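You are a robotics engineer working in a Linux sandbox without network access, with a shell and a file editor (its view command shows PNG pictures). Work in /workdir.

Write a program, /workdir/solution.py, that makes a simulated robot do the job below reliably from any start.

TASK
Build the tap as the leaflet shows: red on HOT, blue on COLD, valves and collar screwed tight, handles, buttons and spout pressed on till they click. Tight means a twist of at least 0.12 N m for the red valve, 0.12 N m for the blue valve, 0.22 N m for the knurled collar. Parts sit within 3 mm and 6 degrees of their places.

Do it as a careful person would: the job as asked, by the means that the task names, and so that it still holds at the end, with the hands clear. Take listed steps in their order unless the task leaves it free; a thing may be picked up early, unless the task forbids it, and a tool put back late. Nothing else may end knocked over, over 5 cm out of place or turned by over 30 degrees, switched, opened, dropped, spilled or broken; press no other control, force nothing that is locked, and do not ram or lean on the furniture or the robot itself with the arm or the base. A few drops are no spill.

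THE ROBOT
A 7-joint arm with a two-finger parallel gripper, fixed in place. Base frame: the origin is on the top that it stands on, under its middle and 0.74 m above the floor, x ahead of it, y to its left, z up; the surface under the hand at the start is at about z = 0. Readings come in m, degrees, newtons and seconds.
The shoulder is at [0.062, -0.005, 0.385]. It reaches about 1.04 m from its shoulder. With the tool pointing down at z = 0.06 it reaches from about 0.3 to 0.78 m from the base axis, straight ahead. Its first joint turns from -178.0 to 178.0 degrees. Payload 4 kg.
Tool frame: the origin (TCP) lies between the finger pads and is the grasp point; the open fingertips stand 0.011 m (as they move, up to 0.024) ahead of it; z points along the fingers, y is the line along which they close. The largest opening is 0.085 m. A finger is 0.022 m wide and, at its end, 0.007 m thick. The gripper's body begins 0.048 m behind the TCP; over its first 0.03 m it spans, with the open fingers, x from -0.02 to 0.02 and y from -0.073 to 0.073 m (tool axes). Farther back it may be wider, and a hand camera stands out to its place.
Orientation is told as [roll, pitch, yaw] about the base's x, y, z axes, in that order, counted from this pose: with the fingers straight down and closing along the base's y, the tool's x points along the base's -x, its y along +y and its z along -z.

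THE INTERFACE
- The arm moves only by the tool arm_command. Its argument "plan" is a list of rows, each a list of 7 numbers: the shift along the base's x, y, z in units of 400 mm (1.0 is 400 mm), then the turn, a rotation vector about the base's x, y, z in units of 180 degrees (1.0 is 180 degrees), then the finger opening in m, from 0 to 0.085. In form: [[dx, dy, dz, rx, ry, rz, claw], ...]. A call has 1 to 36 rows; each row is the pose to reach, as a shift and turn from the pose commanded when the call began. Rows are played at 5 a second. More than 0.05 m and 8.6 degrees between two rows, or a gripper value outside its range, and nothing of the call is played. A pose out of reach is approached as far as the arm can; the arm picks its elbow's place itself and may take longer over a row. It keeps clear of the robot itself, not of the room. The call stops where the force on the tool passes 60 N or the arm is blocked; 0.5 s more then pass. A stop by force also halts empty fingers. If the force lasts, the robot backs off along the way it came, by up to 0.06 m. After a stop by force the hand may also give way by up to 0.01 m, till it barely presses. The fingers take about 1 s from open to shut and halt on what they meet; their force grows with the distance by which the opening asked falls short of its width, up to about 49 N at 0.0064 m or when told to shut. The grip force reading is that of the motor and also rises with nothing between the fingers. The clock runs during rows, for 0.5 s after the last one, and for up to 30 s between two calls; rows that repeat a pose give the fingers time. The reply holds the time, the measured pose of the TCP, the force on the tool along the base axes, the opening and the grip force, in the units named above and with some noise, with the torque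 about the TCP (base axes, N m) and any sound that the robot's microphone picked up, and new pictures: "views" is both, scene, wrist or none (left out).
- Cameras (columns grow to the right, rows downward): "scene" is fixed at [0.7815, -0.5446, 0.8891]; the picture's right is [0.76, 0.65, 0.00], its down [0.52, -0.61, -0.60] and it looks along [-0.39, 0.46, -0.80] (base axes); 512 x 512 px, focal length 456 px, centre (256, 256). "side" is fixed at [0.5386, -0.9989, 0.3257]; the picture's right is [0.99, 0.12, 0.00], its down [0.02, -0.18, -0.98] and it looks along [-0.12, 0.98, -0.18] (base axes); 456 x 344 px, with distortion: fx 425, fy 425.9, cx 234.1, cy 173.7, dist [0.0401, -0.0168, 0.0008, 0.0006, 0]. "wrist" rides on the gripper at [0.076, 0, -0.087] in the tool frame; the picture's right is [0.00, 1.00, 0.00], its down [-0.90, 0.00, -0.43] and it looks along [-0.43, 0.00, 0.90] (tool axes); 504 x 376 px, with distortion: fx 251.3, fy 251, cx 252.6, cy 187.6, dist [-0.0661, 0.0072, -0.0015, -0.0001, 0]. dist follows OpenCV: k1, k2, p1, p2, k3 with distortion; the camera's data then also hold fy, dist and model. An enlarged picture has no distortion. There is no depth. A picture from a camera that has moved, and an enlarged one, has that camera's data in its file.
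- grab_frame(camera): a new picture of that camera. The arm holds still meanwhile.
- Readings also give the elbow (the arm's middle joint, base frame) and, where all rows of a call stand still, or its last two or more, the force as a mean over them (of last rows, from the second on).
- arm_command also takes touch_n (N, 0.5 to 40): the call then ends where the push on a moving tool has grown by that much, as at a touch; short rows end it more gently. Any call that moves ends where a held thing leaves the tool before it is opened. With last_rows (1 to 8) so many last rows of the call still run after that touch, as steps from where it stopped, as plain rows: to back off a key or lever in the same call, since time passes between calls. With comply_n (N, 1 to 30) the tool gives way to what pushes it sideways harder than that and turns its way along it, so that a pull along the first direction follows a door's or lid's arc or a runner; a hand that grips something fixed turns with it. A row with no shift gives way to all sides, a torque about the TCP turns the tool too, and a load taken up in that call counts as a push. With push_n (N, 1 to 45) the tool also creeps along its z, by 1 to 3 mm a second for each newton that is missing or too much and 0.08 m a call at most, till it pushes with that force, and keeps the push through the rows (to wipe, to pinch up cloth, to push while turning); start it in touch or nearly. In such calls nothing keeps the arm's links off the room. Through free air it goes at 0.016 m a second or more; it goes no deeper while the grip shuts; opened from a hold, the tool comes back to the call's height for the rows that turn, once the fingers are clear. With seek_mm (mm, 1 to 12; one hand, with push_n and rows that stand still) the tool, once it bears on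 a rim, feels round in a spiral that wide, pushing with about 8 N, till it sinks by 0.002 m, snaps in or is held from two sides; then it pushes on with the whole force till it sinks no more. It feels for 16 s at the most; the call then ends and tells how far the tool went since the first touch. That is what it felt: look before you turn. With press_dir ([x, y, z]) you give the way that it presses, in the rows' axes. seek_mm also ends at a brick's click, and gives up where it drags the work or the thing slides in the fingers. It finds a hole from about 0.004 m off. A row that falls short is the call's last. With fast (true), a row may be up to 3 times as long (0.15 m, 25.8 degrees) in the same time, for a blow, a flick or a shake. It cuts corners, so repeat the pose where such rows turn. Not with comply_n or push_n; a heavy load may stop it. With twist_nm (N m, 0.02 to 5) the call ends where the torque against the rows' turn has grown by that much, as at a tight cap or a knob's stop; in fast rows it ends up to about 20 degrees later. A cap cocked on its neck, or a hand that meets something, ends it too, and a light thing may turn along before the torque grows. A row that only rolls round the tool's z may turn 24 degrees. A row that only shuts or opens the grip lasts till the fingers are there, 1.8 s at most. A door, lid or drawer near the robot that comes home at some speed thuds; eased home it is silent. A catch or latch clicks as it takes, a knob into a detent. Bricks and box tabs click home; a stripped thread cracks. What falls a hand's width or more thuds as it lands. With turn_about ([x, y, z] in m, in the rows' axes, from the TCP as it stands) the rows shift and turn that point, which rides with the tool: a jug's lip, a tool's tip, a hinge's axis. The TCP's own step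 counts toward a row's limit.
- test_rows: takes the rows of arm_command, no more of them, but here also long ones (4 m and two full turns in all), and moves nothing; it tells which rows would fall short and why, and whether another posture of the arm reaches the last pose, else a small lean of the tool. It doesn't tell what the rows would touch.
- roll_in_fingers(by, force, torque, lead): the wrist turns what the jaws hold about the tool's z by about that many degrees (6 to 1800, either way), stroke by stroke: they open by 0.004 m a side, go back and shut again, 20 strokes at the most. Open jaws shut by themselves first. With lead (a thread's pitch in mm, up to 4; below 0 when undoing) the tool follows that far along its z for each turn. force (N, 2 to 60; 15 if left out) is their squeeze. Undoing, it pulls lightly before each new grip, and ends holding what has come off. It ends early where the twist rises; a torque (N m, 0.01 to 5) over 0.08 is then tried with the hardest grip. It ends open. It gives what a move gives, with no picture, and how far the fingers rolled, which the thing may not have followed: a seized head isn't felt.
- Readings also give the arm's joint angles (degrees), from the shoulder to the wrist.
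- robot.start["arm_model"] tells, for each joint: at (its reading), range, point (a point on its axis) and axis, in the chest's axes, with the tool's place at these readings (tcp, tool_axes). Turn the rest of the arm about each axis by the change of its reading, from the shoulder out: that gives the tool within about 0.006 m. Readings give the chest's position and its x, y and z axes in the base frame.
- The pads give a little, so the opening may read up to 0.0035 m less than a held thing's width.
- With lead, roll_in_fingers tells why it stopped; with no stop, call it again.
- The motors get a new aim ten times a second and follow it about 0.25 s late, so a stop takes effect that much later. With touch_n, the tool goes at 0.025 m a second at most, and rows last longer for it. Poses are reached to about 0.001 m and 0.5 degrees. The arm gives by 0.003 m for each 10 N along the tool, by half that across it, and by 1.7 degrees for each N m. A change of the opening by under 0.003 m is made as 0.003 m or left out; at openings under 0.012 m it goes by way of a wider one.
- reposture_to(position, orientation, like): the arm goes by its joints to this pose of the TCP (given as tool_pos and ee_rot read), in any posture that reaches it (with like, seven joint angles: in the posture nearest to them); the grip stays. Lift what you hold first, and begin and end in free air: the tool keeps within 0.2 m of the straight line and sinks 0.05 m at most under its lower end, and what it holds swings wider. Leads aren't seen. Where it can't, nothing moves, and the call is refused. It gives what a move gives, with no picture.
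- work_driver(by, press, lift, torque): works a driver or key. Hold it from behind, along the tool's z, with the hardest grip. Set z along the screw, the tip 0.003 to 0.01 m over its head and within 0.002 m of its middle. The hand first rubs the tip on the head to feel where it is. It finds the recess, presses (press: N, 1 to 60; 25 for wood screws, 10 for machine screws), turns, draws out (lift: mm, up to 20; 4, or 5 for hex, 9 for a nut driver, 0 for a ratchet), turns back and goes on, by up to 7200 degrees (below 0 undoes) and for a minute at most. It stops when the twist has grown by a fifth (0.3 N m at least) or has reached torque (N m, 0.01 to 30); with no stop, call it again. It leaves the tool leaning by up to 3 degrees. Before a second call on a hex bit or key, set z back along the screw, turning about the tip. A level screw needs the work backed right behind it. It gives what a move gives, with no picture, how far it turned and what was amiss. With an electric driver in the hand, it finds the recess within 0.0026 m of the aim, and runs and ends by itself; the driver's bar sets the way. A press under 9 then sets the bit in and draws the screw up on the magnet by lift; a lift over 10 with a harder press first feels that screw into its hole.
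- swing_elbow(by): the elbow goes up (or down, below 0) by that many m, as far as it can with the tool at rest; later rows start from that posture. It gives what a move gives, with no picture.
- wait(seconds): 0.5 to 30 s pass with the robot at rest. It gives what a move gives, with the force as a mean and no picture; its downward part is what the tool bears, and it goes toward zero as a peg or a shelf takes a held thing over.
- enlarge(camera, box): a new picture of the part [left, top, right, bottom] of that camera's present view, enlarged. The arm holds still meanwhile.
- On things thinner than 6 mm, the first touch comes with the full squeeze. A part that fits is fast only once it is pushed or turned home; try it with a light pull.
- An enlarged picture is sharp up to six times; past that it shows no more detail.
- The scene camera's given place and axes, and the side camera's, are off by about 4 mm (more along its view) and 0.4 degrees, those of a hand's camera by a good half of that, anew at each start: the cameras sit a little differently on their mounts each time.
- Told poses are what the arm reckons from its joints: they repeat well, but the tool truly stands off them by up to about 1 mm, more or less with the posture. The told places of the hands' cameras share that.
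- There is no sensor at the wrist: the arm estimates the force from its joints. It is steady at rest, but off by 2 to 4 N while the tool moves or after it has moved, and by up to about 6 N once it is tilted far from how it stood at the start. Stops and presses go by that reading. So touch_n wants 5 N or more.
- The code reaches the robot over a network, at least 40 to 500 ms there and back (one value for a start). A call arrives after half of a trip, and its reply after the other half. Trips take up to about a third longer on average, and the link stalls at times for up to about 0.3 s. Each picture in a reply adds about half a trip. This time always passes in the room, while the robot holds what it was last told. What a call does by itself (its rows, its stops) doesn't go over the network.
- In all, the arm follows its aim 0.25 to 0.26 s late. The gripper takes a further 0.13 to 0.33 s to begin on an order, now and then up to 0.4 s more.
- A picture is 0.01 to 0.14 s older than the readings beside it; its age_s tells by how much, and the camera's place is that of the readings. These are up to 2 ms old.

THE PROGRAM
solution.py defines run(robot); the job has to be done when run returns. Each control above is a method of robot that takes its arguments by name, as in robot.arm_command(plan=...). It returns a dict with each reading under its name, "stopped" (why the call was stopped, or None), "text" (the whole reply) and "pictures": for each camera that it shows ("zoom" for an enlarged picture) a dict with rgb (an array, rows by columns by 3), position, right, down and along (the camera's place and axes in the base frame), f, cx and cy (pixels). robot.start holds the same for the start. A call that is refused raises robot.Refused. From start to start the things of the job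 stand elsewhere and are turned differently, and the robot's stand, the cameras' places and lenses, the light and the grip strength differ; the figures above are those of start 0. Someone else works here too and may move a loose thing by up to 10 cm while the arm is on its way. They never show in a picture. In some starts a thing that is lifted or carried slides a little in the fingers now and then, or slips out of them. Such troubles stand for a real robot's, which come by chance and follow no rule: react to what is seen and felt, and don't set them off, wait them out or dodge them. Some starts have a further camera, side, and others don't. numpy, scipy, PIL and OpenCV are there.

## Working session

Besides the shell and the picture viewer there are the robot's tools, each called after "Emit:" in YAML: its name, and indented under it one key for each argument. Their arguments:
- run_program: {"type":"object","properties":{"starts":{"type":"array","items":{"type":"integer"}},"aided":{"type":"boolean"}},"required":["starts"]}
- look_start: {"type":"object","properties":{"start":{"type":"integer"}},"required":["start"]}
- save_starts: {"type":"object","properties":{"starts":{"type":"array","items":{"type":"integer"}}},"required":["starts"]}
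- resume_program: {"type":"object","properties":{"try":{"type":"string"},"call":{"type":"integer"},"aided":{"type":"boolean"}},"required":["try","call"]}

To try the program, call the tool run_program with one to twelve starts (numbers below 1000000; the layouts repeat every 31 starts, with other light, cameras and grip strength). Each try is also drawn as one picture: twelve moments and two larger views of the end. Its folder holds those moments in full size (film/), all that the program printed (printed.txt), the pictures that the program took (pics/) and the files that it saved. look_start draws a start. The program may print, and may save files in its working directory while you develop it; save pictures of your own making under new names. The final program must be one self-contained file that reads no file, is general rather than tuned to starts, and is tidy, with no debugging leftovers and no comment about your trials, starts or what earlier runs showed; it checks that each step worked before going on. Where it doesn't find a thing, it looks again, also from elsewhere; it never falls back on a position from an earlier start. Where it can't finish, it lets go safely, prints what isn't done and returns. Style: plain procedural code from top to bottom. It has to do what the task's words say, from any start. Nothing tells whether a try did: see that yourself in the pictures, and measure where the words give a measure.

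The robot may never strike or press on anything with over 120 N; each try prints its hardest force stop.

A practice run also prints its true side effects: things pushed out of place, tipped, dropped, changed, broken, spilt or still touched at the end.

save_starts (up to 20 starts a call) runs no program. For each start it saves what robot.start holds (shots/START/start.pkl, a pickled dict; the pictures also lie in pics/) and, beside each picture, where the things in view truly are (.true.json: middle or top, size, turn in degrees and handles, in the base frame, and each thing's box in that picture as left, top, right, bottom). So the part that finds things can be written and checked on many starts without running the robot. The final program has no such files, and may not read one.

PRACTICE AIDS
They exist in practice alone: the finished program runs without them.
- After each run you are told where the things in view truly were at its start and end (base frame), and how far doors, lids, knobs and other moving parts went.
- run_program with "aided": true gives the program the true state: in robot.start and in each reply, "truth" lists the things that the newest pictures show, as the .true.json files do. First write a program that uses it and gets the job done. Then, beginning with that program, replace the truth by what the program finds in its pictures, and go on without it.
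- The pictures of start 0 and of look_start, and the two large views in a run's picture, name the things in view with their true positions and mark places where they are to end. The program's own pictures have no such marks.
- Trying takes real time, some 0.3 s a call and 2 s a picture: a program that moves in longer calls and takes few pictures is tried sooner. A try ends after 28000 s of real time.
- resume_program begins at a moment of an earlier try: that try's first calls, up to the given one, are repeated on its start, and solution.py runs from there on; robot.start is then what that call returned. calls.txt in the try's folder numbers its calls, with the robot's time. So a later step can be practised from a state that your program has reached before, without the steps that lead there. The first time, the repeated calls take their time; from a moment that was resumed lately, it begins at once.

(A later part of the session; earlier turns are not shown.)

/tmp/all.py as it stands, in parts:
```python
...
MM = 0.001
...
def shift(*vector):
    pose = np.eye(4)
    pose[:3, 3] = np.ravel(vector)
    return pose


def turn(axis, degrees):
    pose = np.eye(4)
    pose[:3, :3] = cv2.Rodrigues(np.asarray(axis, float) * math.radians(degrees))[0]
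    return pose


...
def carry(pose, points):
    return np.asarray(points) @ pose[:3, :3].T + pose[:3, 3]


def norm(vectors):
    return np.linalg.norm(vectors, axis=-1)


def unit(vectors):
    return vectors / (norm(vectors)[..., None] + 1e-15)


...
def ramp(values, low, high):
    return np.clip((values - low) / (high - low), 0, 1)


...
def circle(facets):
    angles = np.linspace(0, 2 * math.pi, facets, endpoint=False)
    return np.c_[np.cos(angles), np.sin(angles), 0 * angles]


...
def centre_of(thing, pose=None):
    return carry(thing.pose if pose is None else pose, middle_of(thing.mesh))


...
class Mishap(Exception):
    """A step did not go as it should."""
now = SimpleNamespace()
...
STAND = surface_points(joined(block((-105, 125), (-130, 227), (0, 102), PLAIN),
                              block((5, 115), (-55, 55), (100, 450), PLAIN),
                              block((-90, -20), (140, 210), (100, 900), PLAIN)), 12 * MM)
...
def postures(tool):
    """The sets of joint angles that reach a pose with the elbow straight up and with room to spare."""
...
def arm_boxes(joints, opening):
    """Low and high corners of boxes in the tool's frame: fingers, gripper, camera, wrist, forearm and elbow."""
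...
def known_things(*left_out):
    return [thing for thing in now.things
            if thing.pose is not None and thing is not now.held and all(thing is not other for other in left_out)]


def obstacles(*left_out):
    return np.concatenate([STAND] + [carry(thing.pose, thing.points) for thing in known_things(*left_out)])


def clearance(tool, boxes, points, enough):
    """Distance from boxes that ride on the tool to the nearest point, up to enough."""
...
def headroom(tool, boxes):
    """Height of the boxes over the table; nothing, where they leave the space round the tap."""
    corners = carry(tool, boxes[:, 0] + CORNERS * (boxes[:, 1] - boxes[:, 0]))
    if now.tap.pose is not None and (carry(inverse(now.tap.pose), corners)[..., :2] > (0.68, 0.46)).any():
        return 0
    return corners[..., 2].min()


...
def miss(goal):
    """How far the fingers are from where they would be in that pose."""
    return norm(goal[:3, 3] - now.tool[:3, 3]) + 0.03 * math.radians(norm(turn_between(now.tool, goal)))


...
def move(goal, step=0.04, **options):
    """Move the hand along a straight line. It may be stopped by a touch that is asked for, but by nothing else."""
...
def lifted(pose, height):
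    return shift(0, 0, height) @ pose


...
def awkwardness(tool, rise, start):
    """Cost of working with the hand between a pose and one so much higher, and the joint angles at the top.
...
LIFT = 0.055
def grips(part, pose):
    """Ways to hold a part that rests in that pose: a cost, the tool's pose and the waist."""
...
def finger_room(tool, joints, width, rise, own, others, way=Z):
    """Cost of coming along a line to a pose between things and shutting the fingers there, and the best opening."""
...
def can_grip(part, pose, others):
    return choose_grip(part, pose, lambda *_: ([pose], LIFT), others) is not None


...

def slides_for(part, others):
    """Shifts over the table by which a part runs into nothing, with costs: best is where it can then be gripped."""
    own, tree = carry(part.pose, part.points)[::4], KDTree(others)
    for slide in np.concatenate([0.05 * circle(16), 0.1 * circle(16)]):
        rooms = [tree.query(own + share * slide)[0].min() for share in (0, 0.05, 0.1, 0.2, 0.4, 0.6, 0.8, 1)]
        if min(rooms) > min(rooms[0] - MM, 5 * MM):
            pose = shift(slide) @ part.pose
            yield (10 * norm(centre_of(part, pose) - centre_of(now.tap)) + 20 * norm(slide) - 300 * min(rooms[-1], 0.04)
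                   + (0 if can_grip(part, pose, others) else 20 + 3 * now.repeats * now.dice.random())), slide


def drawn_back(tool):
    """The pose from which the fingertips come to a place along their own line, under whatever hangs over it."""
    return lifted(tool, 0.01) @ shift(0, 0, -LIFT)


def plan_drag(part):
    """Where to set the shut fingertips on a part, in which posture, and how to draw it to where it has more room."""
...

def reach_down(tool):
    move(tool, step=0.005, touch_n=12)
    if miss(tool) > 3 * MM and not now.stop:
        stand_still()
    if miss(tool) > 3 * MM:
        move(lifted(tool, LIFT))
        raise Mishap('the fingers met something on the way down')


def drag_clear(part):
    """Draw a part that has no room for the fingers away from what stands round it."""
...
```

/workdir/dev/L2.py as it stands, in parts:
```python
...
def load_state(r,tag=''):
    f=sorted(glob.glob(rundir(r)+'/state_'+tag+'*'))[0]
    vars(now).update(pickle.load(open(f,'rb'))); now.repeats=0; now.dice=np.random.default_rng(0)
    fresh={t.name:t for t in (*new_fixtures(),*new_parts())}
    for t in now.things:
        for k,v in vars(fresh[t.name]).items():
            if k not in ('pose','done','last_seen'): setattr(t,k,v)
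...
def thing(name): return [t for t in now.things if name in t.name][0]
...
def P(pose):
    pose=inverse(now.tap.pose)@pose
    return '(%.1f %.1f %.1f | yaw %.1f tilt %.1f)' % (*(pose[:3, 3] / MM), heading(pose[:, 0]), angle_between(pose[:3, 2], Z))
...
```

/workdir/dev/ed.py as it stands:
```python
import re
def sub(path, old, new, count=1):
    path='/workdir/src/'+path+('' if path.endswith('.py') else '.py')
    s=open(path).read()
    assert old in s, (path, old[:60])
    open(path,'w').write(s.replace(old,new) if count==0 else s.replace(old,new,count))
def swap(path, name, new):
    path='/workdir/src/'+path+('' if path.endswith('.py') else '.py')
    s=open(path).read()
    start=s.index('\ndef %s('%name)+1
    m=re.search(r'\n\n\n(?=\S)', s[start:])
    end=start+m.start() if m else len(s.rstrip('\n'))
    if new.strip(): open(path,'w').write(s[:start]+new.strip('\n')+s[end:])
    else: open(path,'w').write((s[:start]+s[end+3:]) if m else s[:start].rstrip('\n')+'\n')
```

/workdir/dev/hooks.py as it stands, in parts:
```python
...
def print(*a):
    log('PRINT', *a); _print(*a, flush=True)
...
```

View /tmp/a.png

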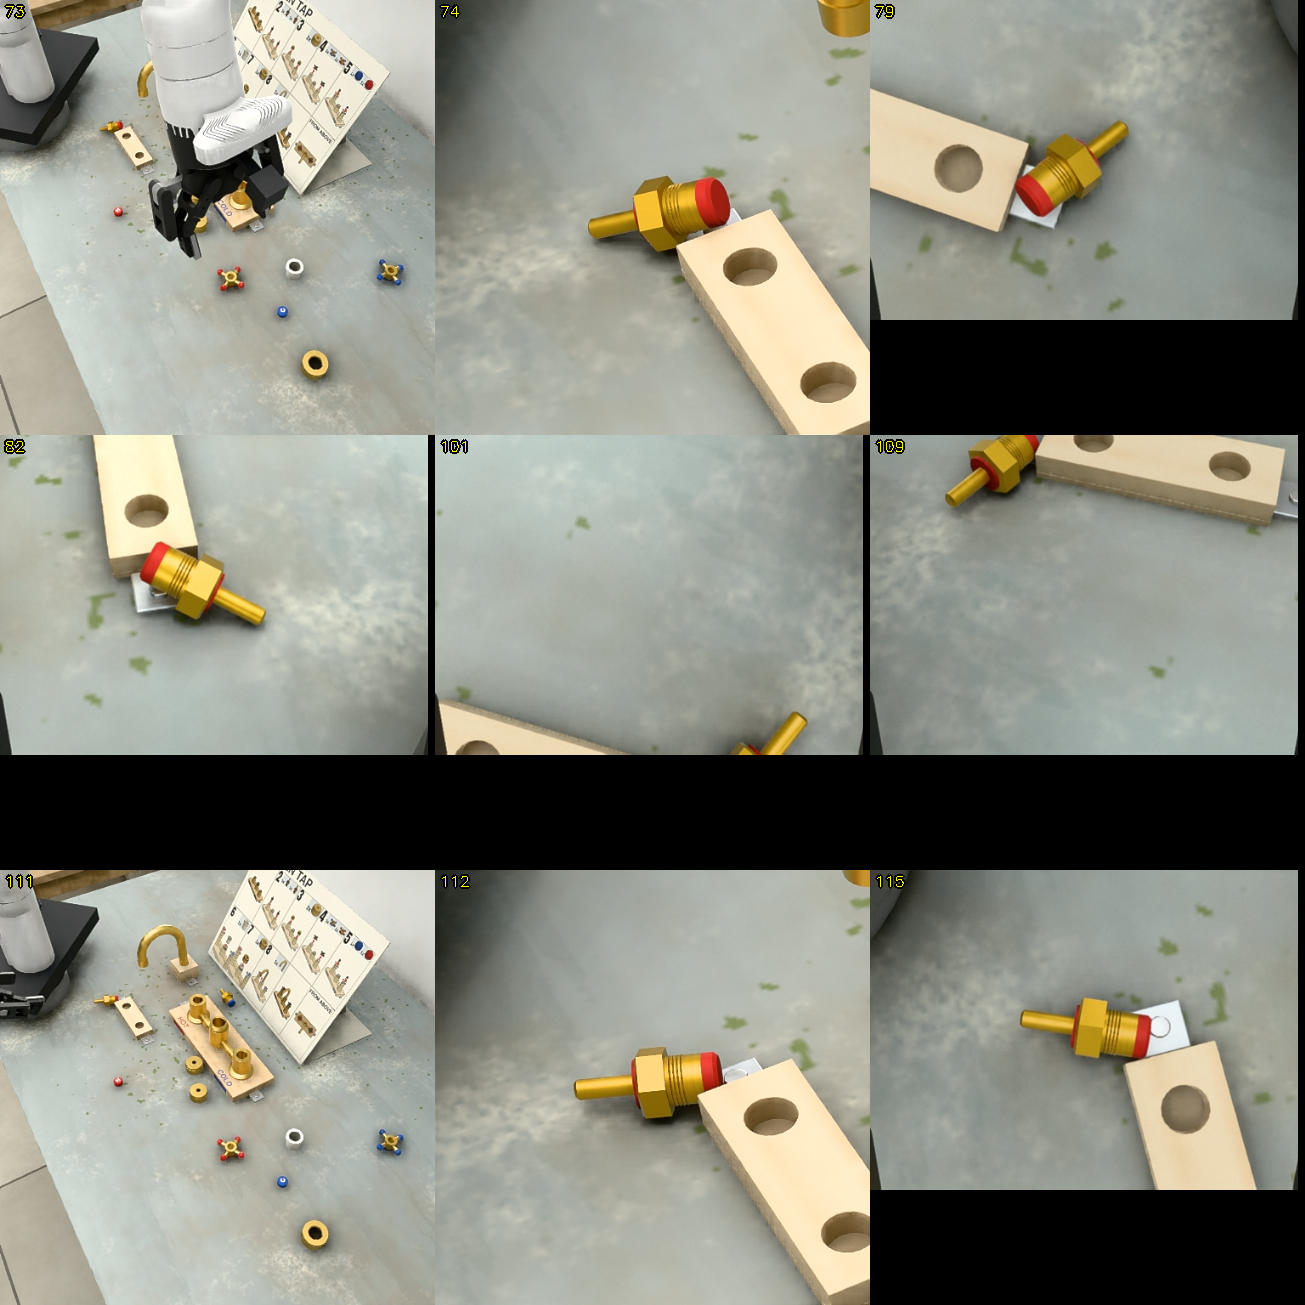

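```bash
cd /workdir && cat > /tmp/v.py <<'EOF'
exec(open('/workdir/dev/L2.py').read())
import collections
r='047_start54'
for tag in ('pin_c95','pin_c132','pin_c169'):
    load_state(r,tag)
    part=thing('red valve'); print('=====',tag,P(part.pose), centre_of(part))
    others=obstacles(part); own=carry(part.pose,part.points)
    stat=collections.Counter()
    for extra,tool,place in grips(part,part.pose):
        key=round(place.width/MM,1)
        cost,joints=awkwardness(tool,LIFT,now.joints)
        if joints is None:
            stat[key,'unreachable', 'low ok' if postures(tool) else 'low no']+=1; continue
        if clearance(tool, arm_boxes(joints, place.width + 3 * MM), own, MM) == 0: stat[key,'own']+=1; continue
        shut=arm_boxes(joints,place.width)
        if headroom(tool,shut)<=MM: stat[key,'table']+=1; continue
        c,o=finger_room(tool,joints,place.width,LIFT,own,others)
        if not o:
            who=[t.name for t in known_things(part) if clearance(tool,arm_boxes(joints,place.width+6*MM),carry(t.pose,t.points),2*MM)<=MM]
            if clearance(tool,shut,STAND,2*MM)<=MM: who.append('stand')
            stat[key,'room',tuple(who)]+=1
        else: stat[key,'ok']+=1
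    for k in sorted(stat,key=str): print('  ',k,stat[k])
    R=now.tap.pose[:3,:3].T
    for c,s in sorted(slides_for(part,others),key=lambda x:x[0]):
        tree=KDTree(others)
        print('   slide %.1f'%c,np.round(R@s/MM),[round(tree.query(own+unit(s)*d*MM)[0].min()/MM,1) for d in (0,2,4,6,8,12,16,20,30)])
EOF
OMP_NUM_THREADS=1 python /tmp/v.py
```

```text
===== pin_c95 (-238.4 -121.6 20.1 | yaw -29.1 tilt 107.4) [0.2206 0.0136 0.0112]
   (18.8, 'own') 28
   (18.8, 'room', ('rack', 'spout')) 33
   (18.8, 'room', ('rack',)) 8
   (18.8, 'room', ('spout',)) 20
   (18.8, 'room', ('tap', 'rack', 'spout')) 7
   (18.8, 'unreachable', 'low no') 177
   (24.0, 'own') 42
   (24.0, 'unreachable', 'low no') 63
   (24.0, 'unreachable', 'low ok') 8
   (27.7, 'table') 14
   (27.7, 'unreachable', 'low no') 81
   (27.7, 'unreachable', 'low ok') 18
   (56.0, 'table') 4
   (56.0, 'unreachable', 'low no') 36
   (56.0, 'unreachable', 'low ok') 2
   (7.8, 'own') 55
   (7.8, 'unreachable', 'low no') 190
   (7.8, 'unreachable', 'low ok') 21
   slide -7.2 [ 71. -71.  -0.] [np.float64(0.8), np.float64(1.5), np.float64(1.2), np.float64(1.1), np.float64(0.4), np.float64(1.0), np.float64(0.5), np.float64(0.3), np.float64(0.8)]
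   slide -6.7 [-71.  71.   0.] [np.float64(0.8), np.float64(1.1), np.float64(0.5), np.float64(1.1), np.float64(1.0), np.float64(1.3), np.float64(1.7), np.float64(3.2), np.float64(10.1)]
   slide -4.0 [ -0. -50.  -0.] [np.float64(0.8), np.float64(1.3), np.float64(1.6), np.float64(3.1), np.float64(3.2), np.float64(3.4), np.float64(3.5), np.float64(3.4), np.float64(9.2)]
   slide -3.7 [-92.  38.   0.] [np.float64(0.8), np.float64(1.1), np.float64(1.1), np.float64(1.7), np.float64(0.6), np.float64(2.0), np.float64(3.8), np.float64(7.5), np.float64(14.1)]
   slide -2.6 [-19. -46.  -0.] [np.float64(0.8), np.float64(0.5), np.float64(2.0), np.float64(3.4), np.float64(4.0), np.float64(5.4), np.float64(6.6), np.float64(7.7), np.float64(13.9)]
   slide 5.0 [-100.    0.    0.] [np.float64(0.8), np.float64(1.1), np.float64(1.4), np.float64(1.4), np.float64(2.6), np.float64(5.0), np.float64(7.1), np.float64(9.1), np.float64(16.1)]
   slide 5.1 [  -0. -100.   -0.] [np.float64(0.8), np.float64(1.3), np.float64(1.6), np.float64(3.1), np.float64(3.2), np.float64(3.4), np.float64(3.5), np.float64(3.4), np.float64(9.2)]
   slide 13.0 [-38.  92.   0.] [np.float64(0.8), np.float64(1.2), np.float64(0.8), np.float64(0.8), np.float64(0.8), np.float64(0.7), np.float64(1.1), np.float64(1.0), np.float64(1.5)]
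   slide 14.1 [-50.   0.   0.] [np.float64(0.8), np.float64(1.1), np.float64(1.4), np.float64(1.4), np.float64(2.6), np.float64(5.0), np.float64(7.1), np.float64(9.1), np.float64(16.1)]
   slide 14.9 [-46.  19.   0.] [np.float64(0.8), np.float64(1.1), np.float64(1.1), np.float64(1.7), np.float64(0.6), np.float64(2.0), np.float64(3.8), np.float64(7.5), np.float64(14.1)]
   slide 16.6 [-35.  35.   0.] [np.float64(0.8), np.float64(1.1), np.float64(0.5), np.float64(1.1), np.float64(1.0), np.float64(1.3), np.float64(1.7), np.float64(3.2), np.float64(10.1)]
   slide 17.4 [-46. -19.   0.] [np.float64(0.8), np.float64(1.0), np.float64(1.8), np.float64(2.8), np.float64(3.7), np.float64(4.8), np.float64(6.7), np.float64(8.5), np.float64(14.4)]
   slide 18.4 [-35. -35.   0.] [np.float64(0.8), np.float64(0.3), np.float64(2.2), np.float64(3.2), np.float64(3.7), np.float64(4.9), np.float64(6.1), np.float64(7.3), np.float64(12.9)]
   slide 19.0 [-19.  46.   0.] [np.float64(0.8), np.float64(1.2), np.float64(0.8), np.float64(0.8), np.float64(0.8), np.float64(0.7), np.float64(1.1), np.float64(1.0), np.float64(1.5)]
===== pin_c132 (-238.5 -132.5 12.3 | yaw -23.8 tilt 91.5) [0.2128 0.0018 0.0111]
   (18.8, 'own') 10
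   (18.8, 'room', ('rack', 'spout')) 8
   (18.8, 'unreachable', 'low no') 121
   (18.8, 'unreachable', 'low ok') 9
   (27.7, 'room', ('spout',)) 5
   (27.7, 'table') 7
   (27.7, 'unreachable', 'low no') 85
   (56.0, 'room', ('rack', 'stand')) 1
   (56.0, 'room', ('rack',)) 3
   (56.0, 'unreachable', 'low no') 36
   (56.0, 'unreachable', 'low ok') 2
   (7.8, 'own') 10
   (7.8, 'room', ('spout',)) 7
   (7.8, 'unreachable', 'low no') 118
   (7.8, 'unreachable', 'low ok') 13
   slide -7.1 [ 71. -71.  -0.] [np.float64(0.7), np.float64(0.9), np.float64(0.3), np.float64(1.1), np.float64(0.9), np.float64(0.9), np.float64(0.9), np.float64(0.6), np.float64(6.1)]
   slide -7.0 [-38.  92.   0.] [np.float64(0.7), np.float64(0.7), np.float64(0.5), np.float64(0.3), np.float64(0.4), np.float64(0.3), np.float64(0.2), np.float64(0.6), np.float64(0.6)]
   slide -5.5 [ 19. -46.  -0.] [np.float64(0.7), np.float64(1.2), np.float64(0.8), np.float64(1.0), np.float64(0.2), np.float64(1.4), np.float64(4.1), np.float64(6.8), np.float64(13.7)]
   slide -4.7 [  0. 100.   0.] [np.float64(0.7), np.float64(1.0), np.float64(0.6), np.float64(0.7), np.float64(0.6), np.float64(0.5), np.float64(0.6), np.float64(0.4), np.float64(0.5)]
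   slide -4.2 [-46.  19.   0.] [np.float64(0.7), np.float64(0.8), np.float64(0.5), np.float64(0.3), np.float64(0.7), np.float64(0.5), np.float64(1.0), np.float64(3.5), np.float64(10.4)]
   slide -3.6 [ -0. -50.  -0.] [np.float64(0.7), np.float64(0.7), np.float64(1.3), np.float64(2.1), np.float64(2.2), np.float64(4.1), np.float64(7.6), np.float64(11.2), np.float64(20.4)]
   slide -2.7 [ 92. -38.  -0.] [np.float64(0.7), np.float64(1.0), np.float64(0.7), np.float64(1.0), np.float64(0.9), np.float64(0.3), np.float64(0.5), np.float64(0.4), np.float64(0.3)]
   slide -2.5 [ 35. -35.  -0.] [np.float64(0.7), np.float64(0.9), np.float64(0.3), np.float64(1.1), np.float64(0.9), np.float64(0.9), np.float64(0.9), np.float64(0.6), np.float64(6.1)]
   slide -2.1 [-35.  35.   0.] [np.float64(0.7), np.float64(0.8), np.float64(0.6), np.float64(0.4), np.float64(0.4), np.float64(0.5), np.float64(0.6), np.float64(1.1), np.float64(5.2)]
   slide -1.7 [ 38. -92.  -0.] [np.float64(0.7), np.float64(1.2), np.float64(0.8), np.float64(1.0), np.float64(0.2), np.float64(1.4), np.float64(4.1), np.float64(6.8), np.float64(13.7)]
   slide -0.2 [-19. -46.  -0.] [np.float64(0.7), np.float64(0.7), np.float64(0.7), np.float64(2.0), np.float64(3.2), np.float64(6.7), np.float64(10.1), np.float64(13.7), np.float64(23.3)]
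   slide 2.0 [-19.  46.   0.] [np.float64(0.7), np.float64(0.7), np.float64(0.5), np.float64(0.3), np.float64(0.4), np.float64(0.3), np.float64(0.2), np.float64(0.6), np.float64(0.6)]
   slide 2.2 [ 46. -19.  -0.] [np.float64(0.7), np.float64(1.0), np.float64(0.7), np.float64(1.0), np.float64(0.9), np.float64(0.3), np.float64(0.5), np.float64(0.4), np.float64(0.3)]
   slide 3.1 [35. 35. -0.] [np.float64(0.7), np.float64(0.5), np.float64(0.7), np.float64(0.5), np.float64(0.5), np.float64(0.4), np.float64(0.4), np.float64(0.7), np.float64(0.6)]
   slide 3.3 [ 0. 50.  0.] [np.float64(0.7), np.float64(1.0), np.float64(0.6), np.float64(0.7), np.float64(0.6), np.float64(0.5), np.float64(0.6), np.float64(0.4), np.float64(0.5)]
   slide 3.4 [50. -0. -0.] [np.float64(0.7), np.float64(0.4), np.float64(0.6), np.float64(0.4), np.float64(0.4), np.float64(0.3), np.float64(0.4), np.float64(0.5), np.float64(0.4)]
   slide 3.4 [71. 71. -0.] [np.float64(0.7), np.float64(0.5), np.float64(0.7), np.float64(0.5), np.float64(0.5), np.float64(0.4), np.float64(0.4), np.float64(0.7), np.float64(0.6)]
   slide 3.4 [19. 46.  0.] [np.float64(0.7), np.float64(0.7), np.float64(0.6), np.float64(0.4), np.float64(0.6), np.float64(0.3), np.float64(0.6), np.float64(0.3), np.float64(0.6)]
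   slide 4.0 [100.  -0.  -0.] [np.float64(0.7), np.float64(0.4), np.float64(0.6), np.float64(0.4), np.float64(0.4), np.float64(0.3), np.float64(0.4), np.float64(0.5), np.float64(0.4)]
   slide 5.2 [  -0. -100.   -0.] [np.float64(0.7), np.float64(0.7), np.float64(1.3), np.float64(2.1), np.float64(2.2), np.float64(4.1), np.float64(7.6), np.float64(11.2), np.float64(20.4)]
   slide 13.3 [-71.  71.   0.] [np.float64(0.7), np.float64(0.8), np.float64(0.6), np.float64(0.4), np.float64(0.4), np.float64(0.5), np.float64(0.6), np.float64(1.1), np.float64(5.2)]
   slide 16.6 [-50.   0.   0.] [np.float64(0.7), np.float64(0.5), np.float64(0.8), np.float64(0.3), np.float64(0.9), np.float64(1.1), np.float64(1.2), np.float64(4.2), np.float64(12.7)]
   slide 18.7 [-92.  38.   0.] [np.float64(0.7), np.float64(0.8), np.float64(0.5), np.float64(0.3), np.float64(0.7), np.float64(0.5), np.float64(1.0), np.float64(3.5), np.float64(10.4)]
   slide 19.9 [-46. -19.   0.] [np.float64(0.7), np.float64(1.1), np.float64(0.8), np.float64(0.9), np.float64(0.8), np.float64(1.6), np.float64(4.4), np.float64(7.4), np.float64(15.9)]
   slide 20.4 [38. 92.  0.] [np.float64(0.7), np.float64(0.7), np.float64(0.6), np.float64(0.4), np.float64(0.6), np.float64(0.3), np.float64(0.6), np.float64(0.3), np.float64(0.6)]
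   slide 20.9 [-35. -35.   0.] [np.float64(0.7), np.float64(0.6), np.float64(0.7), np.float64(1.5), np.float64(2.2), np.float64(4.3), np.float64(7.8), np.float64(11.4), np.float64(20.7)]
   slide 23.2 [46. 19. -0.] [np.float64(0.7), np.float64(0.7), np.float64(0.4), np.float64(0.5), np.float64(0.6), np.float64(0.8), np.float64(0.5), np.float64(0.4), np.float64(0.6)]
   slide 23.9 [92. 38. -0.] [np.float64(0.7), np.float64(0.7), np.float64(0.4), np.float64(0.5), np.float64(0.6), np.float64(0.8), np.float64(0.5), np.float64(0.4), np.float64(0.6)]
   slide 25.0 [-71. -71.   0.] [np.float64(0.7), np.float64(0.6), np.float64(0.7), np.float64(1.5), np.float64(2.2), np.float64(4.3), np.float64(7.8), np.float64(11.4), np.float64(20.7)]
   slide 25.2 [-100.    0.    0.] [np.float64(0.7), np.float64(0.5), np.float64(0.8), np.float64(0.3), np.float64(0.9), np.float64(1.1), np.float64(1.2), np.float64(4.2), np.float64(12.7)]
   slide 25.4 [-38. -92.  -0.] [np.float64(0.7), np.float64(0.7), np.float64(0.7), np.float64(2.0), np.float64(3.2), np.float64(6.7), np.float64(10.1), np.float64(13.7), np.float64(23.3)]
   slide 25.5 [-92. -38.   0.] [np.float64(0.7), np.float64(1.1), np.float64(0.8), np.float64(0.9), np.float64(0.8), np.float64(1.6), np.float64(4.4), np.float64(7.4), np.float64(15.9)]
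===== pin_c169 (-239.1 -133.1 10.0 | yaw -18.0 tilt 89.4) [ 0.2132 -0.0009  0.0099]
   (18.8, 'own') 10
   (18.8, 'room', ('rack', 'spout')) 2
   (18.8, 'table') 5
   (18.8, 'unreachable', 'low no') 121
   (18.8, 'unreachable', 'low ok') 10
   (27.7, 'room', ('spout',)) 5
   (27.7, 'table') 8
   (27.7, 'unreachable', 'low no') 73
   (27.7, 'unreachable', 'low ok') 11
   (56.0, 'room', ('rack', 'stand')) 1
   (56.0, 'room', ('rack',)) 5
   (56.0, 'unreachable', 'low no') 36
   (7.8, 'own') 13
   (7.8, 'room', ('spout',)) 13
   (7.8, 'unreachable', 'low no') 111
   (7.8, 'unreachable', 'low ok') 11
   slide -7.0 [-38.  92.   0.] [np.float64(1.1), np.float64(0.3), np.float64(0.4), np.float64(0.1), np.float64(0.8), np.float64(0.3), np.float64(1.2), np.float64(0.7), np.float64(0.4)]
   slide -5.9 [ 19. -46.  -0.] [np.float64(1.1), np.float64(1.1), np.float64(0.6), np.float64(1.0), np.float64(0.6), np.float64(1.4), np.float64(4.5), np.float64(7.5), np.float64(15.1)]
   slide -4.1 [-46.  19.   0.] [np.float64(1.1), np.float64(0.9), np.float64(0.3), np.float64(1.3), np.float64(0.4), np.float64(0.9), np.float64(0.7), np.float64(2.1), np.float64(10.0)]
   slide -3.8 [-50.   0.   0.] [np.float64(1.1), np.float64(0.6), np.float64(0.9), np.float64(1.1), np.float64(1.1), np.float64(1.1), np.float64(1.1), np.float64(3.2), np.float64(12.3)]
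   slide -3.7 [  0. 100.   0.] [np.float64(1.1), np.float64(0.7), np.float64(0.3), np.float64(0.4), np.float64(0.4), np.float64(0.8), np.float64(0.6), np.float64(0.2), np.float64(0.2)]
   slide -2.1 [ 38. -92.  -0.] [np.float64(1.1), np.float64(1.1), np.float64(0.6), np.float64(1.0), np.float64(0.6), np.float64(1.4), np.float64(4.5), np.float64(7.5), np.float64(15.1)]
   slide -0.7 [-19. -46.  -0.] [np.float64(1.1), np.float64(1.3), np.float64(1.0), np.float64(2.2), np.float64(4.0), np.float64(7.1), np.float64(10.7), np.float64(14.2), np.float64(23.6)]
   slide 0.7 [-35. -35.   0.] [np.float64(1.1), np.float64(0.9), np.float64(0.9), np.float64(1.5), np.float64(2.0), np.float64(5.3), np.float64(9.0), np.float64(12.5), np.float64(21.4)]
   slide 3.3 [46. 19. -0.] [np.float64(1.1), np.float64(0.8), np.float64(0.2), np.float64(0.3), np.float64(0.7), np.float64(0.5), np.float64(0.6), np.float64(0.8), np.float64(0.5)]
   slide 3.5 [ 0. 50.  0.] [np.float64(1.1), np.float64(0.7), np.float64(0.3), np.float64(0.4), np.float64(0.4), np.float64(0.8), np.float64(0.6), np.float64(0.2), np.float64(0.2)]
   slide 3.8 [92. 38. -0.] [np.float64(1.1), np.float64(0.8), np.float64(0.2), np.float64(0.3), np.float64(0.7), np.float64(0.5), np.float64(0.6), np.float64(0.8), np.float64(0.5)]
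   slide 4.1 [  -0. -100.   -0.] [np.float64(1.1), np.float64(0.8), np.float64(1.2), np.float64(2.6), np.float64(2.6), np.float64(4.4), np.float64(7.6), np.float64(11.4), np.float64(20.8)]
   slide 13.3 [-71.  71.   0.] [np.float64(1.1), np.float64(1.0), np.float64(0.5), np.float64(1.0), np.float64(0.8), np.float64(0.7), np.float64(0.4), np.float64(0.6), np.float64(4.1)]
   slide 18.2 [-35.  35.   0.] [np.float64(1.1), np.float64(1.0), np.float64(0.5), np.float64(1.0), np.float64(0.8), np.float64(0.7), np.float64(0.4), np.float64(0.6), np.float64(4.1)]
   slide 18.3 [-92.  38.   0.] [np.float64(1.1), np.float64(0.9), np.float64(0.3), np.float64(1.3), np.float64(0.4), np.float64(0.9), np.float64(0.7), np.float64(2.1), np.float64(10.0)]
   slide 19.5 [-46. -19.   0.] [np.float64(1.1), np.float64(0.6), np.float64(1.0), np.float64(1.3), np.float64(0.9), np.float64(2.6), np.float64(5.2), np.float64(7.6), np.float64(15.7)]
   slide 22.4 [-19.  46.   0.] [np.float64(1.1), np.float64(0.3), np.float64(0.4), np.float64(0.1), np.float64(0.8), np.float64(0.3), np.float64(1.2), np.float64(0.7), np.float64(0.4)]
   slide 24.4 [-100.    0.    0.] [np.float64(1.1), np.float64(0.6), np.float64(0.9), np.float64(1.1), np.float64(1.1), np.float64(1.1), np.float64(1.1), np.float64(3.2), np.float64(12.3)]
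   slide 25.4 [-38. -92.  -0.] [np.float64(1.1), np.float64(1.3), np.float64(1.0), np.float64(2.2), np.float64(4.0), np.float64(7.1), np.float64(10.7), np.float64(14.2), np.float64(23.6)]
   slide 25.6 [-92. -38.   0.] [np.float64(1.1), np.float64(0.6), np.float64(1.0), np.float64(1.3), np.float64(0.9), np.float64(2.6), np.float64(5.2), np.float64(7.6), np.float64(15.7)]
   slide 25.6 [-71. -71.   0.] [np.float64(1.1), np.float64(0.9), np.float64(0.9), np.float64(1.5), np.float64(2.0), np.float64(5.3), np.float64(9.0), np.float64(12.5), np.float64(21.4)]
```

```bash
cd /workdir && cat > /tmp/v.py <<'EOF'
exec(open('/workdir/dev/L2.py').read())
r='047_start54'
for tag in ('pin_c95','pin_c132','pin_c169'):
    load_state(r,tag)
    part=thing('red valve'); print('=====',tag,P(part.pose), len(part.points))
    others=obstacles(part); own=carry(part.pose,part.points)
    R=now.tap.pose[:3,:3]; tree=KDTree(others)
    for w in circle(16):
        s=R@w
        print('  ',np.round(w[:2],1),' '.join('%5.1f'%(1-ramp(tree.query(own+s*d*MM,distance_upper_bound=5*MM)[0],0,5*MM)).sum() for d in (0,5,10,15,20,25,30,40,50)))
EOF
OMP_NUM_THREADS=1 python /tmp/v.py; sed -n 1,200p dev/map.py
```

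```text
===== pin_c95 (-238.4 -121.6 20.1 | yaw -29.1 tilt 107.4) 726
   [1. 0.]  15.6  36.3  70.5  84.8  95.3 119.2 144.1 136.1 138.3
   [0.9 0.4]  15.6  39.8  80.0 111.6 132.7 147.5 160.9 161.2 151.8
   [0.7 0.7]  15.6  38.7  74.6 117.0 133.7 143.2 148.8 177.8 149.3
   [0.4 0.9]  15.6  33.3  59.7  85.7 101.1 108.2 103.3  86.3  59.5
   [0. 1.]  15.6  25.4  37.2  44.6  43.0  35.0  24.9   1.0   0.0
   [-0.4  0.9]  15.6  19.2  22.0  19.8  13.6   8.1   3.5   0.0   0.0
   [-0.7  0.7]  15.6  14.5  11.4   4.9   0.4   0.0   0.0   0.0   0.0
   [-0.9  0.4]  15.6  10.3   4.5   0.6   0.0   0.0   0.0   0.0   0.0
   [-1.  0.]  15.6   7.1   0.8   0.0   0.0   0.0   0.0   0.0   0.0
   [-0.9 -0.4]  15.6   5.0   0.3   0.0   0.0   0.0   0.0   0.0   0.0
   [-0.7 -0.7]  15.6   4.1   0.3   0.0   0.0   0.0   0.0   0.0   0.0
   [-0.4 -0.9]  15.6   3.8   0.1   0.0   0.0   0.0   0.0   0.0   0.0
   [-0. -1.]  15.6   6.0   1.8   1.8   1.3   0.0   0.0   0.0   0.0
   [ 0.4 -0.9]  15.6  12.3  13.3  17.6  17.4  13.4   5.6   0.0   0.0
   [ 0.7 -0.7]  15.6  21.8  27.1  30.4  32.8  33.6  30.5   8.0   0.0
   [ 0.9 -0.4]  15.6  29.9  49.4  56.0  62.1  69.2  69.9  49.5  35.7
===== pin_c132 (-238.5 -132.5 12.3 | yaw -23.8 tilt 91.5) 726
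   [1. 0.]  21.2  41.3  44.7  49.1  58.2  62.4  65.4  64.5  64.1
   [0.9 0.4]  21.2  43.7  51.4  67.9  96.8 113.5 135.2 165.7 185.4
   [0.7 0.7]  21.2  44.9  64.0  88.5 106.1 150.1 180.6 214.7 172.7
   [0.4 0.9]  21.2  39.0  59.6  91.6 120.7 145.5 156.8 128.3 120.3
   [0. 1.]  21.2  30.5  40.0  57.1  67.5  75.4  72.8  45.3  17.1
   [-0.4  0.9]  21.2  24.9  31.2  35.8  37.8  31.2  20.7   2.6   0.0
   [-0.7  0.7]  21.2  22.1  22.7  19.1  11.3   3.5   0.0   0.0   0.0
   [-0.9  0.4]  21.2  19.1  16.9  10.0   1.9   0.0   0.0   0.0   0.0
   [-1.  0.]  21.2  16.4  11.4   4.7   0.2   0.0   0.0   0.0   0.0
   [-0.9 -0.4]  21.2  12.9   6.2   0.6   0.0   0.0   0.0   0.0   0.0
   [-0.7 -0.7]  21.2   9.5   1.6   0.0   0.0   0.0   0.0   0.0   0.0
   [-0.4 -0.9]  21.2   7.0   0.0   0.0   0.0   0.0   0.0   0.0   0.0
   [-0. -1.]  21.2  10.7   2.7   0.0   0.0   0.0   0.0   0.0   0.0
   [ 0.4 -0.9]  21.2  20.0  13.3   3.6   0.0   0.0   0.0   0.0   0.0
   [ 0.7 -0.7]  21.2  29.1  27.9  25.3  20.1   4.5   0.0   0.0   0.0
   [ 0.9 -0.4]  21.2  35.7  38.2  40.4  47.2  44.0  40.7  18.4   0.6
===== pin_c169 (-239.1 -133.1 10.0 | yaw -18.0 tilt 89.4) 726
   [1. 0.]  24.8  46.9  49.2  59.7  74.9  67.7  66.9  66.0  67.0
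   [0.9 0.4]  24.8  49.5  56.5  78.2 119.9 143.5 146.7 178.1 222.7
   [0.7 0.7]  24.8  49.7  71.6  95.8 121.1 179.6 226.8 238.9 186.3
   [0.4 0.9]  24.8  44.1  67.6 106.5 137.7 154.3 176.1 157.3 149.0
   [0. 1.]  24.8  35.9  46.0  64.3  80.1  88.2  92.4  67.0  34.0
   [-0.4  0.9]  24.8  29.9  36.5  40.5  47.5  41.7  33.2   9.9   0.2
   [-0.7  0.7]  24.8  26.2  25.2  23.1  16.6   7.9   0.4   0.0   0.0
   [-0.9  0.4]  24.8  21.9  18.6  13.0   4.6   0.0   0.0   0.0   0.0
   [-1.  0.]  24.8  19.7  12.6   6.2   1.1   0.0   0.0   0.0   0.0
   [-0.9 -0.4]  24.8  15.2   6.3   0.2   0.0   0.0   0.0   0.0   0.0
   [-0.7 -0.7]  24.8  11.2   0.8   0.0   0.0   0.0   0.0   0.0   0.0
   [-0.4 -0.9]  24.8   7.7   0.0   0.0   0.0   0.0   0.0   0.0   0.0
   [-0. -1.]  24.8  11.0   2.4   0.0   0.0   0.0   0.0   0.0   0.0
   [ 0.4 -0.9]  24.8  21.5  14.1   2.6   0.0   0.0   0.0   0.0   0.0
   [ 0.7 -0.7]  24.8  32.3  28.8  27.1  15.9   0.8   0.0   0.0   0.0
   [ 0.9 -0.4]  24.8  40.4  41.0  44.0  55.2  48.6  42.8  11.1   0.0
"""map.py seed0 seed1 : where can a dropped part be neither gripped nor dragged"""
import sys; ARGS=sys.argv[1:]; sys.argv=['x']
exec(open('/workdir/dev/sim.py').read())
for seed in range(int(ARGS[0]),int(ARGS[1])):
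    rng=layout(seed); part=now.parts[rng.integers(10)]
    for q in now.parts[:now.parts.index(part)]:
        q.done=True; q.pose=W.true[q.name]=now.tap.pose@shift(q.x,0,q.home)
    allp=part.rests+part.tumbles
    classes=sorted({round(angle_between(t[:3,2],Z)) for t in allp}-({0} if part.kind=='valve' else set())); c=classes[rng.integers(len(classes))]
    rests=[t for t in allp if round(angle_between(t[:3,2],Z))==c]
    tree=KDTree(obstacles(part)); pose=None
    for _ in range(300):
        xy=np.array([part.x,0])+rng.normal(0,1,2)*(0.11,0.09)
        onb=(abs(xy)<(.135,.045)).all()
        q=shift(carry(now.tap.pose,(*xy,0))*(1,1,0)+Z*0.0205*onb)@turn(Z,rng.uniform(0,360))@rests[rng.integers(len(rests))]
        pts=carry(q,part.points); loc=carry(inverse(now.tap.pose),pts)
        if onb: pts=pts[loc[:,2]>0.026]
        inb=((abs(loc[:,:2])<(.14,.05)).all(1)&(loc[:,2]<0.0195)).any()
        col=(np.hypot(wrapped(loc[:,0],.09),loc[:,1])[abs(loc[:,0])<.13]<.02).any() or (abs(loc[:,1])[abs(loc[:,0])<.09]<.009).any()
        if tree.query(pts)[0].min()>0.003 and not inb and not col and not (norm(loc[:,:2]-(-.253,.052))<.025).any() and not (abs(loc[:,:2]-(-.17,-.125))<(.06,.02)).all(1).any(): pose=q; break
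    if pose is None: continue
    part.pose=W.true[part.name]=pose; W.part=part; W.drop=0; W.calls=0; W.pressing=False; t=time.time()
    res='grip' if can_grip(part,pose,obstacles(part)) else 'drag' if plan_drag(part) else 'STUCK'
    if res!='grip': open('/tmp/fails/m%d.pkl'%seed,'wb').write(pickle.dumps((dict(vars(now)),dict(vars(W)))))
    builtins.print(seed,res,part.kind,c,(xy/MM).round(),'board' if onb else '','base',(inverse(now.tap.pose)[:2,3]/MM).round(),'%ds'%(time.time()-t),flush=True)
```

```bash
cd /workdir && cat > /tmp/e3.py <<'EOF'
exec(open('/workdir/dev/ed.py').read())
swap('g_job','reach_down','''
def reach_down(tool):
    for _ in range(3):
        move(tool, step=0.005, touch_n=12)
        if now.stop or miss(tool) < 2 * MM:
            break
    if miss(tool) > 3 * MM:
        move(lifted(tool, LIFT))
        raise Mishap('the fingers met something on the way down')
''')
swap('f_plan','slides_for','''
def slides_for(part, others):
    """Shifts over the table by which a part runs into nothing, with costs.

    Best is one that leads away from what the part touches, to where it can be gripped.
    """
    own, tree = carry(part.pose, part.points), KDTree(others)
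    for way, length in itertools.product(circle(16), (0.05, 0.1)):
        path = np.arange(0, length + MM, 5 * MM)[:, None, None] * way
        gaps = np.minimum(tree.query(own + path, distance_upper_bound=0.04)[0], 0.04)
        crowding = (1 - ramp(gaps, 0, 5 * MM)).sum(1)
        rubbing, pose = crowding[1:].max() / (crowding[0] + 1), shift(length * way) @ part.pose
        if rubbing < 1.5:
            cost = 15 * rubbing + 20 * length + 10 * norm(centre_of(part, pose) - centre_of(now.tap)) - 300 * gaps[-1].min()
            yield cost + (0 if can_grip(part, pose, others) else 20 + 3 * now.repeats * now.dice.random()), length * way
''')
sub('f_plan',"""            cost = 15 * rubbing + 20 * length + 10 * norm(centre_of(part, pose) - centre_of(now.tap)) - 300 * gaps[-1].min()
""","""            cost = (15 * rubbing + 20 * length - 300 * gaps[-1].min()
                    + 10 * norm(centre_of(part, pose) - centre_of(now.tap)))
""")
EOF
python /tmp/e3.py; awk 'length>120{print FILENAME": "FNR": "length}' src/*.py
cat > /tmp/v.py <<'EOF'
exec(open('/workdir/dev/L2.py').read())
for r,tags in (('047_start54',('pin_c95','pin_c132','pin_c169','pin_c200','pin_c226','pin_c267','pin_c303','pin_c341')),):
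  for tag in tags:
    load_state(r,tag)
    part=thing('red valve'); t=time.time()
    tool,joints,slide=plan_drag(part); R=now.tap.pose[:3,:3].T
    print(tag,P(part.pose),'slide',np.round(R@slide/MM),'tool',P(tool@turn(X,180)),np.round(joints),'%.1fs'%(time.time()-t))
EOF
OMP_NUM_THREADS=1 python /tmp/v.py
```

```text
pin_c95 (-238.4 -121.6 20.1 | yaw -29.1 tilt 107.4) slide [-19. -46.  -0.] tool (-232.3 -129.2 49.7 | yaw 74.9 tilt 40.0) [-33.  51.   0. 123. -25.  45.  86.] 4.8s
pin_c132 (-238.5 -132.5 12.3 | yaw -23.8 tilt 91.5) slide [ -0. -50.  -0.] tool (-239.3 -153.3 46.9 | yaw 104.9 tilt 40.0) [-18.  52.   0. 118. -10.  50.  87.] 2.5s
pin_c169 (-239.1 -133.1 10.0 | yaw -18.0 tilt 89.4) slide [ -0. -50.  -0.] tool (-238.4 -161.6 45.6 | yaw 59.9 tilt 40.0) [-47.  51.   0. 130. 151. -39. -89.] 2.4s
pin_c200 (-239.2 -132.3 10.8 | yaw -16.1 tilt 90.7) slide [ -0. -50.  -0.] tool (-239.8 -158.2 48.3 | yaw -15.1 tilt 40.0) [-37.  51.   0. 125. -21.  43.  -2.] 2.2s
pin_c226 (-242.0 -130.1 11.1 | yaw -13.1 tilt 91.0) slide [ -0. -50.  -0.] tool (-237.9 -154.7 45.9 | yaw 89.9 tilt 40.0) [-27.  52.   0. 121. -15.  47.  87.] 2.4s
pin_c267 (-239.8 -133.7 10.0 | yaw -1.0 tilt 90.0) slide [ -0. -50.  -0.] tool (-230.5 -158.7 45.3 | yaw -90.1 tilt 40.0) [-28.  52.   0. 120. -14.  48. -93.] 2.5s
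pin_c303 (-245.4 -138.1 8.2 | yaw 15.4 tilt 82.4) slide [ -0. -50.  -0.] tool (-229.4 -162.0 47.2 | yaw -90.1 tilt 40.0) [-29.  51.   0. 120. -14.  48. -93.] 1.7s
pin_c341 (-242.0 -140.7 8.1 | yaw 20.6 tilt 82.9) slide [-19. -46.  -0.] tool (-223.7 -163.7 46.7 | yaw -90.1 tilt 40.0) [-29.  52.   0. 119. -13.  49. -93.] 1.9s
```

```bash
cd /workdir && awk '$1>=52 && $1<=250{printf "%s:%s ", $1, substr($4,1,3)}' runs/046_start25/calls.txt | fold -w 200; echo; head -60 dev/sim.py
```

```text
52:enl 53:arm 54:arm 55:arm 56:arm 57:rep 58:arm 59:enl 60:arm 61:arm 62:arm 63:arm 64:arm 65:rep 66:arm 67:enl 68:rep 69:arm 70:enl 71:arm 72:rep 73:arm 74:enl 75:arm 76:arm 77:arm 78:arm 79:arm 80:a
rm 81:enl 82:enl 83:rep 84:arm 85:enl 86:rep 87:arm 88:enl 89:arm 90:rep 91:arm 92:enl 93:arm 94:arm 95:arm 96:arm 97:arm 98:arm 99:arm 100:enl 101:enl 102:rep 103:arm 104:enl 105:rep 106:arm 107:enl 
108:arm 109:rep 110:arm 111:enl 112:arm 113:arm 114:arm 115:arm 116:arm 117:rep 118:rep 119:arm 120:arm 121:rep 122:arm 123:enl 124:rep 125:arm 126:enl 127:enl 128:rep 129:arm 130:enl 131:enl 132:enl 
133:rep 134:arm 135:enl 136:rep 137:arm 138:enl 139:arm 140:rep 141:arm 142:enl 143:arm 144:arm 145:enl 146:arm 147:arm 148:arm 149:arm 150:arm 151:rep 152:arm 153:enl 154:arm 155:arm 156:arm 157:arm 
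158:arm 159:rep 160:arm 161:enl 162:rep 163:arm 164:enl 165:arm 166:rep 167:rep 168:rep 169:arm 170:enl 171:arm 172:arm 173:arm 174:arm 175:rep 176:rep 177:rep 178:rep 179:rep 180:rep 181:arm 182:arm 
183:rep 184:rep 185:rep 186:arm 187:enl 188:rep 189:arm 190:enl 191:enl 192:enl 193:enl 194:rep 195:arm 196:enl 197:rep 198:arm 199:enl 200:arm 201:rep 202:rep 203:arm 204:enl 205:arm 206:arm 207:arm 
208:arm 209:arm 210:rep 211:rep 212:rep 213:rep 214:rep 215:rep 216:arm 217:enl 218:enl 219:arm 220:arm 221:arm 222:arm 223:arm 224:rep 225:rep 226:rep 227:arm 228:enl 229:arm 230:arm 231:arm 232:rol 
233:rol 234:rol 235:arm 236:arm 237:rep 238:arm 239:enl 240:arm 241:rep 242:arm 243:enl 244:arm 245:arm 246:arm 247:arm 248:rep 249:rep 250:rep 
"""sim.py seed0 seed1 [drop] : run the real control flow on random layouts, with perfect sight and no physics"""
exec(open('/workdir/dev/L2.py').read())
import builtins, traceback, collections
BASES=[(-401,-312,-45),(-397,-316,0),(-350,290,45),(-449,289,45),(-398,-209,0),(397,-312,-135),(550,242,135),(-400,291,45),(496,-313,-135),(601,187,135),(-502,241,45),(-603,-207,0),(-453,243,45),(-503,193,45),(-401,-312,-45),(597,194,135)]
PLACES=np.load('/workdir/dev/places.npy'); W=SimpleNamespace(); HARD=int(os.environ.get('HARD',0))
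def rest_of(part,pose):
    t=angle_between(pose[:3,2],Z)
    if part.kind=='spout' and t<20 and pose[2,3]>0: return pose
    want={'button':(0,50,90,180),'liner':(0,82,180),'handle':(0,0,27,153,180),'valve':(90,),'spout':(90,)}.get(part.kind,(0,90,180))
    new=min(want,key=lambda w:abs(w-t)); ax=unit(np.cross(Z,pose[:3,2])+1e-9*X)
    if part.kind=='handle': new=0 if t<90 else 180
    att=turn(ax,new-t)@shift(-pose[:3,3])@pose
    if part.kind=='valve':
        k=min(range(0,60,2),key=lambda a:resting(part.solid,att@turn(Z,a),0)[2,3]); att=att@turn(Z,k)
    c=centre_of(part,pose); onb=(abs(carry(inverse(now.tap.pose),c)[:2])<(.14,.05)).all()
    return shift(c*(1,1,0)+Z*0.0205*onb)@resting(part.solid,att,0)
def free_pose(part,rng,rests,gap,box=((-.36,-.32),(.47,.22)),near=None):
    oth=obstacles(part); tree=KDTree(oth[:,:2]); tall=oth[oth[:,2]>.1][::10,:2]
    for _ in range(9000):
        p=carry(now.tap.pose,(*(PLACES[rng.integers(len(PLACES))]+rng.normal(0,.03,2)),0))*(1,1,0)
        if near is not None: p=near*(1,1,0)+np.append(rng.uniform(-.1,.1,2),0)
        if not .25<norm(p)<1.0 or not .17<p[0]<.95: continue
        if near is None and norm(p)>.87 and carry(inverse(now.tap.pose),p)[0]<-.2: continue
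        if HARD and near is None and not (norm(p)<.36 or norm(p)>.88 or norm(tall-p[:2]).min()<.08): continue
        if near is None and rng.random()>np.interp(norm(p),(.26,.35,.8,1),(.7,1,1,.4)): continue
        pose=shift(p)@turn(Z,rng.uniform(0,360))@rests[rng.integers(len(rests))]
        if tree.query(carry(pose,part.points)[:,:2])[0].min()>gap: return pose
def layout(seed):
    rng=np.random.default_rng(seed)
    load_state('032_start9','00')
    for t in now.things: t.pose=None; t.done=False; t.last_seen=None
    bx,by,yaw=BASES[rng.integers(len(BASES))]; b=np.array([bx,by,0])*MM+np.append(rng.uniform(-.02,.02,2),0)
    now.tap.pose=turn(Z,yaw)@shift(-b); T=now.tap.pose
    now.rack.pose=T@shift(-.17,-.125,0); now.holder.pose=T@shift(-.253,.052,0); now.parts[-1].pose=T@shift(-.253,.052,.0036)@turn(X,3)
    now.leaflet.pose=T@shift(rng.uniform(-.07,.07),rng.uniform(.25,.33),0)@turn(Z,rng.uniform(-15,15))
    for p in now.parts[:-1]: p.pose=free_pose(p,rng,p.rests,0.013)
    now.joints=np.array([0,20,0,95,0,65,0.]); now.tool=now.aim=tool_pose(now.joints); now.width=now.opening=0.085
    now.repeats=0; now.dice=np.random.default_rng(0); now.held=None; now.force=np.zeros(3); now.stop=None; now.clicked=False
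    W.true={p.name:p.pose for p in now.parts}; W.rng=rng; W.grip=None; W.hits=[]; W.notes=[]; W.dropped=set()
    return rng
TRUE_LOW,TRUE_HIGH=np.array([(-175,175),(-126,126),(-1,1),(2,145),(-175,175),(-117,117),(-175,175)]).T
def true_postures(tool):
    global JOINT_LOW,JOINT_HIGH
    a,b=JOINT_LOW,JOINT_HIGH; JOINT_LOW,JOINT_HIGH=TRUE_LOW,TRUE_HIGH
    try: return postures(tool)
    finally: JOINT_LOW,JOINT_HIGH=a,b
def watch(tool,joints):
    pts=np.concatenate([STAND]+[carry(t.pose if t.name not in W.true else W.true[t.name],t.points) for t in now.things if t is not W.part and t is not now.held])
    held,now.held=now.held,None; boxes=present_boxes(joints); now.held=held
    if clearance(tool,boxes,pts,MM)==0 and not W.pressing: W.hits.append('/'.join(f.name for f in traceback.extract_stack()[-7:-2]))
def command(control,aim=None,**k):
    now.stop=None; W.calls+=1
    if control=='reposture_to':
        for j in np.linspace(now.joints,np.array(k['like']),8): watch(tool_pose(j),j)
        now.joints=np.array(k['like']); now.tool=now.aim=aim
        if now.held and W.drop and now.held.name not in W.dropped and W.rng.random()<W.drop:
            p=now.held; W.dropped.add(p.name); pose=free_pose(p,W.rng,p.rests[:len(p.rests)*(p.kind!='spout')]+p.tumbles,0.002,near=aim[:3,3])
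            if pose is not None:
                W.true[p.name]=rest_of(p,pose) if p.kind=='valve' else pose; now.width=0; now.stop='left the tool'; W.notes.append('drop:%s'%p.kind)
    elif control=='roll_in_fingers': now.stop='twist'; W.true[W.part.name]=shift(0,0,0)@now.tap.pose@shift(W.part.x,0,W.part.home)@turn(Z,heading((inverse(now.tap.pose)@W.part.pose)[:,0]))
```

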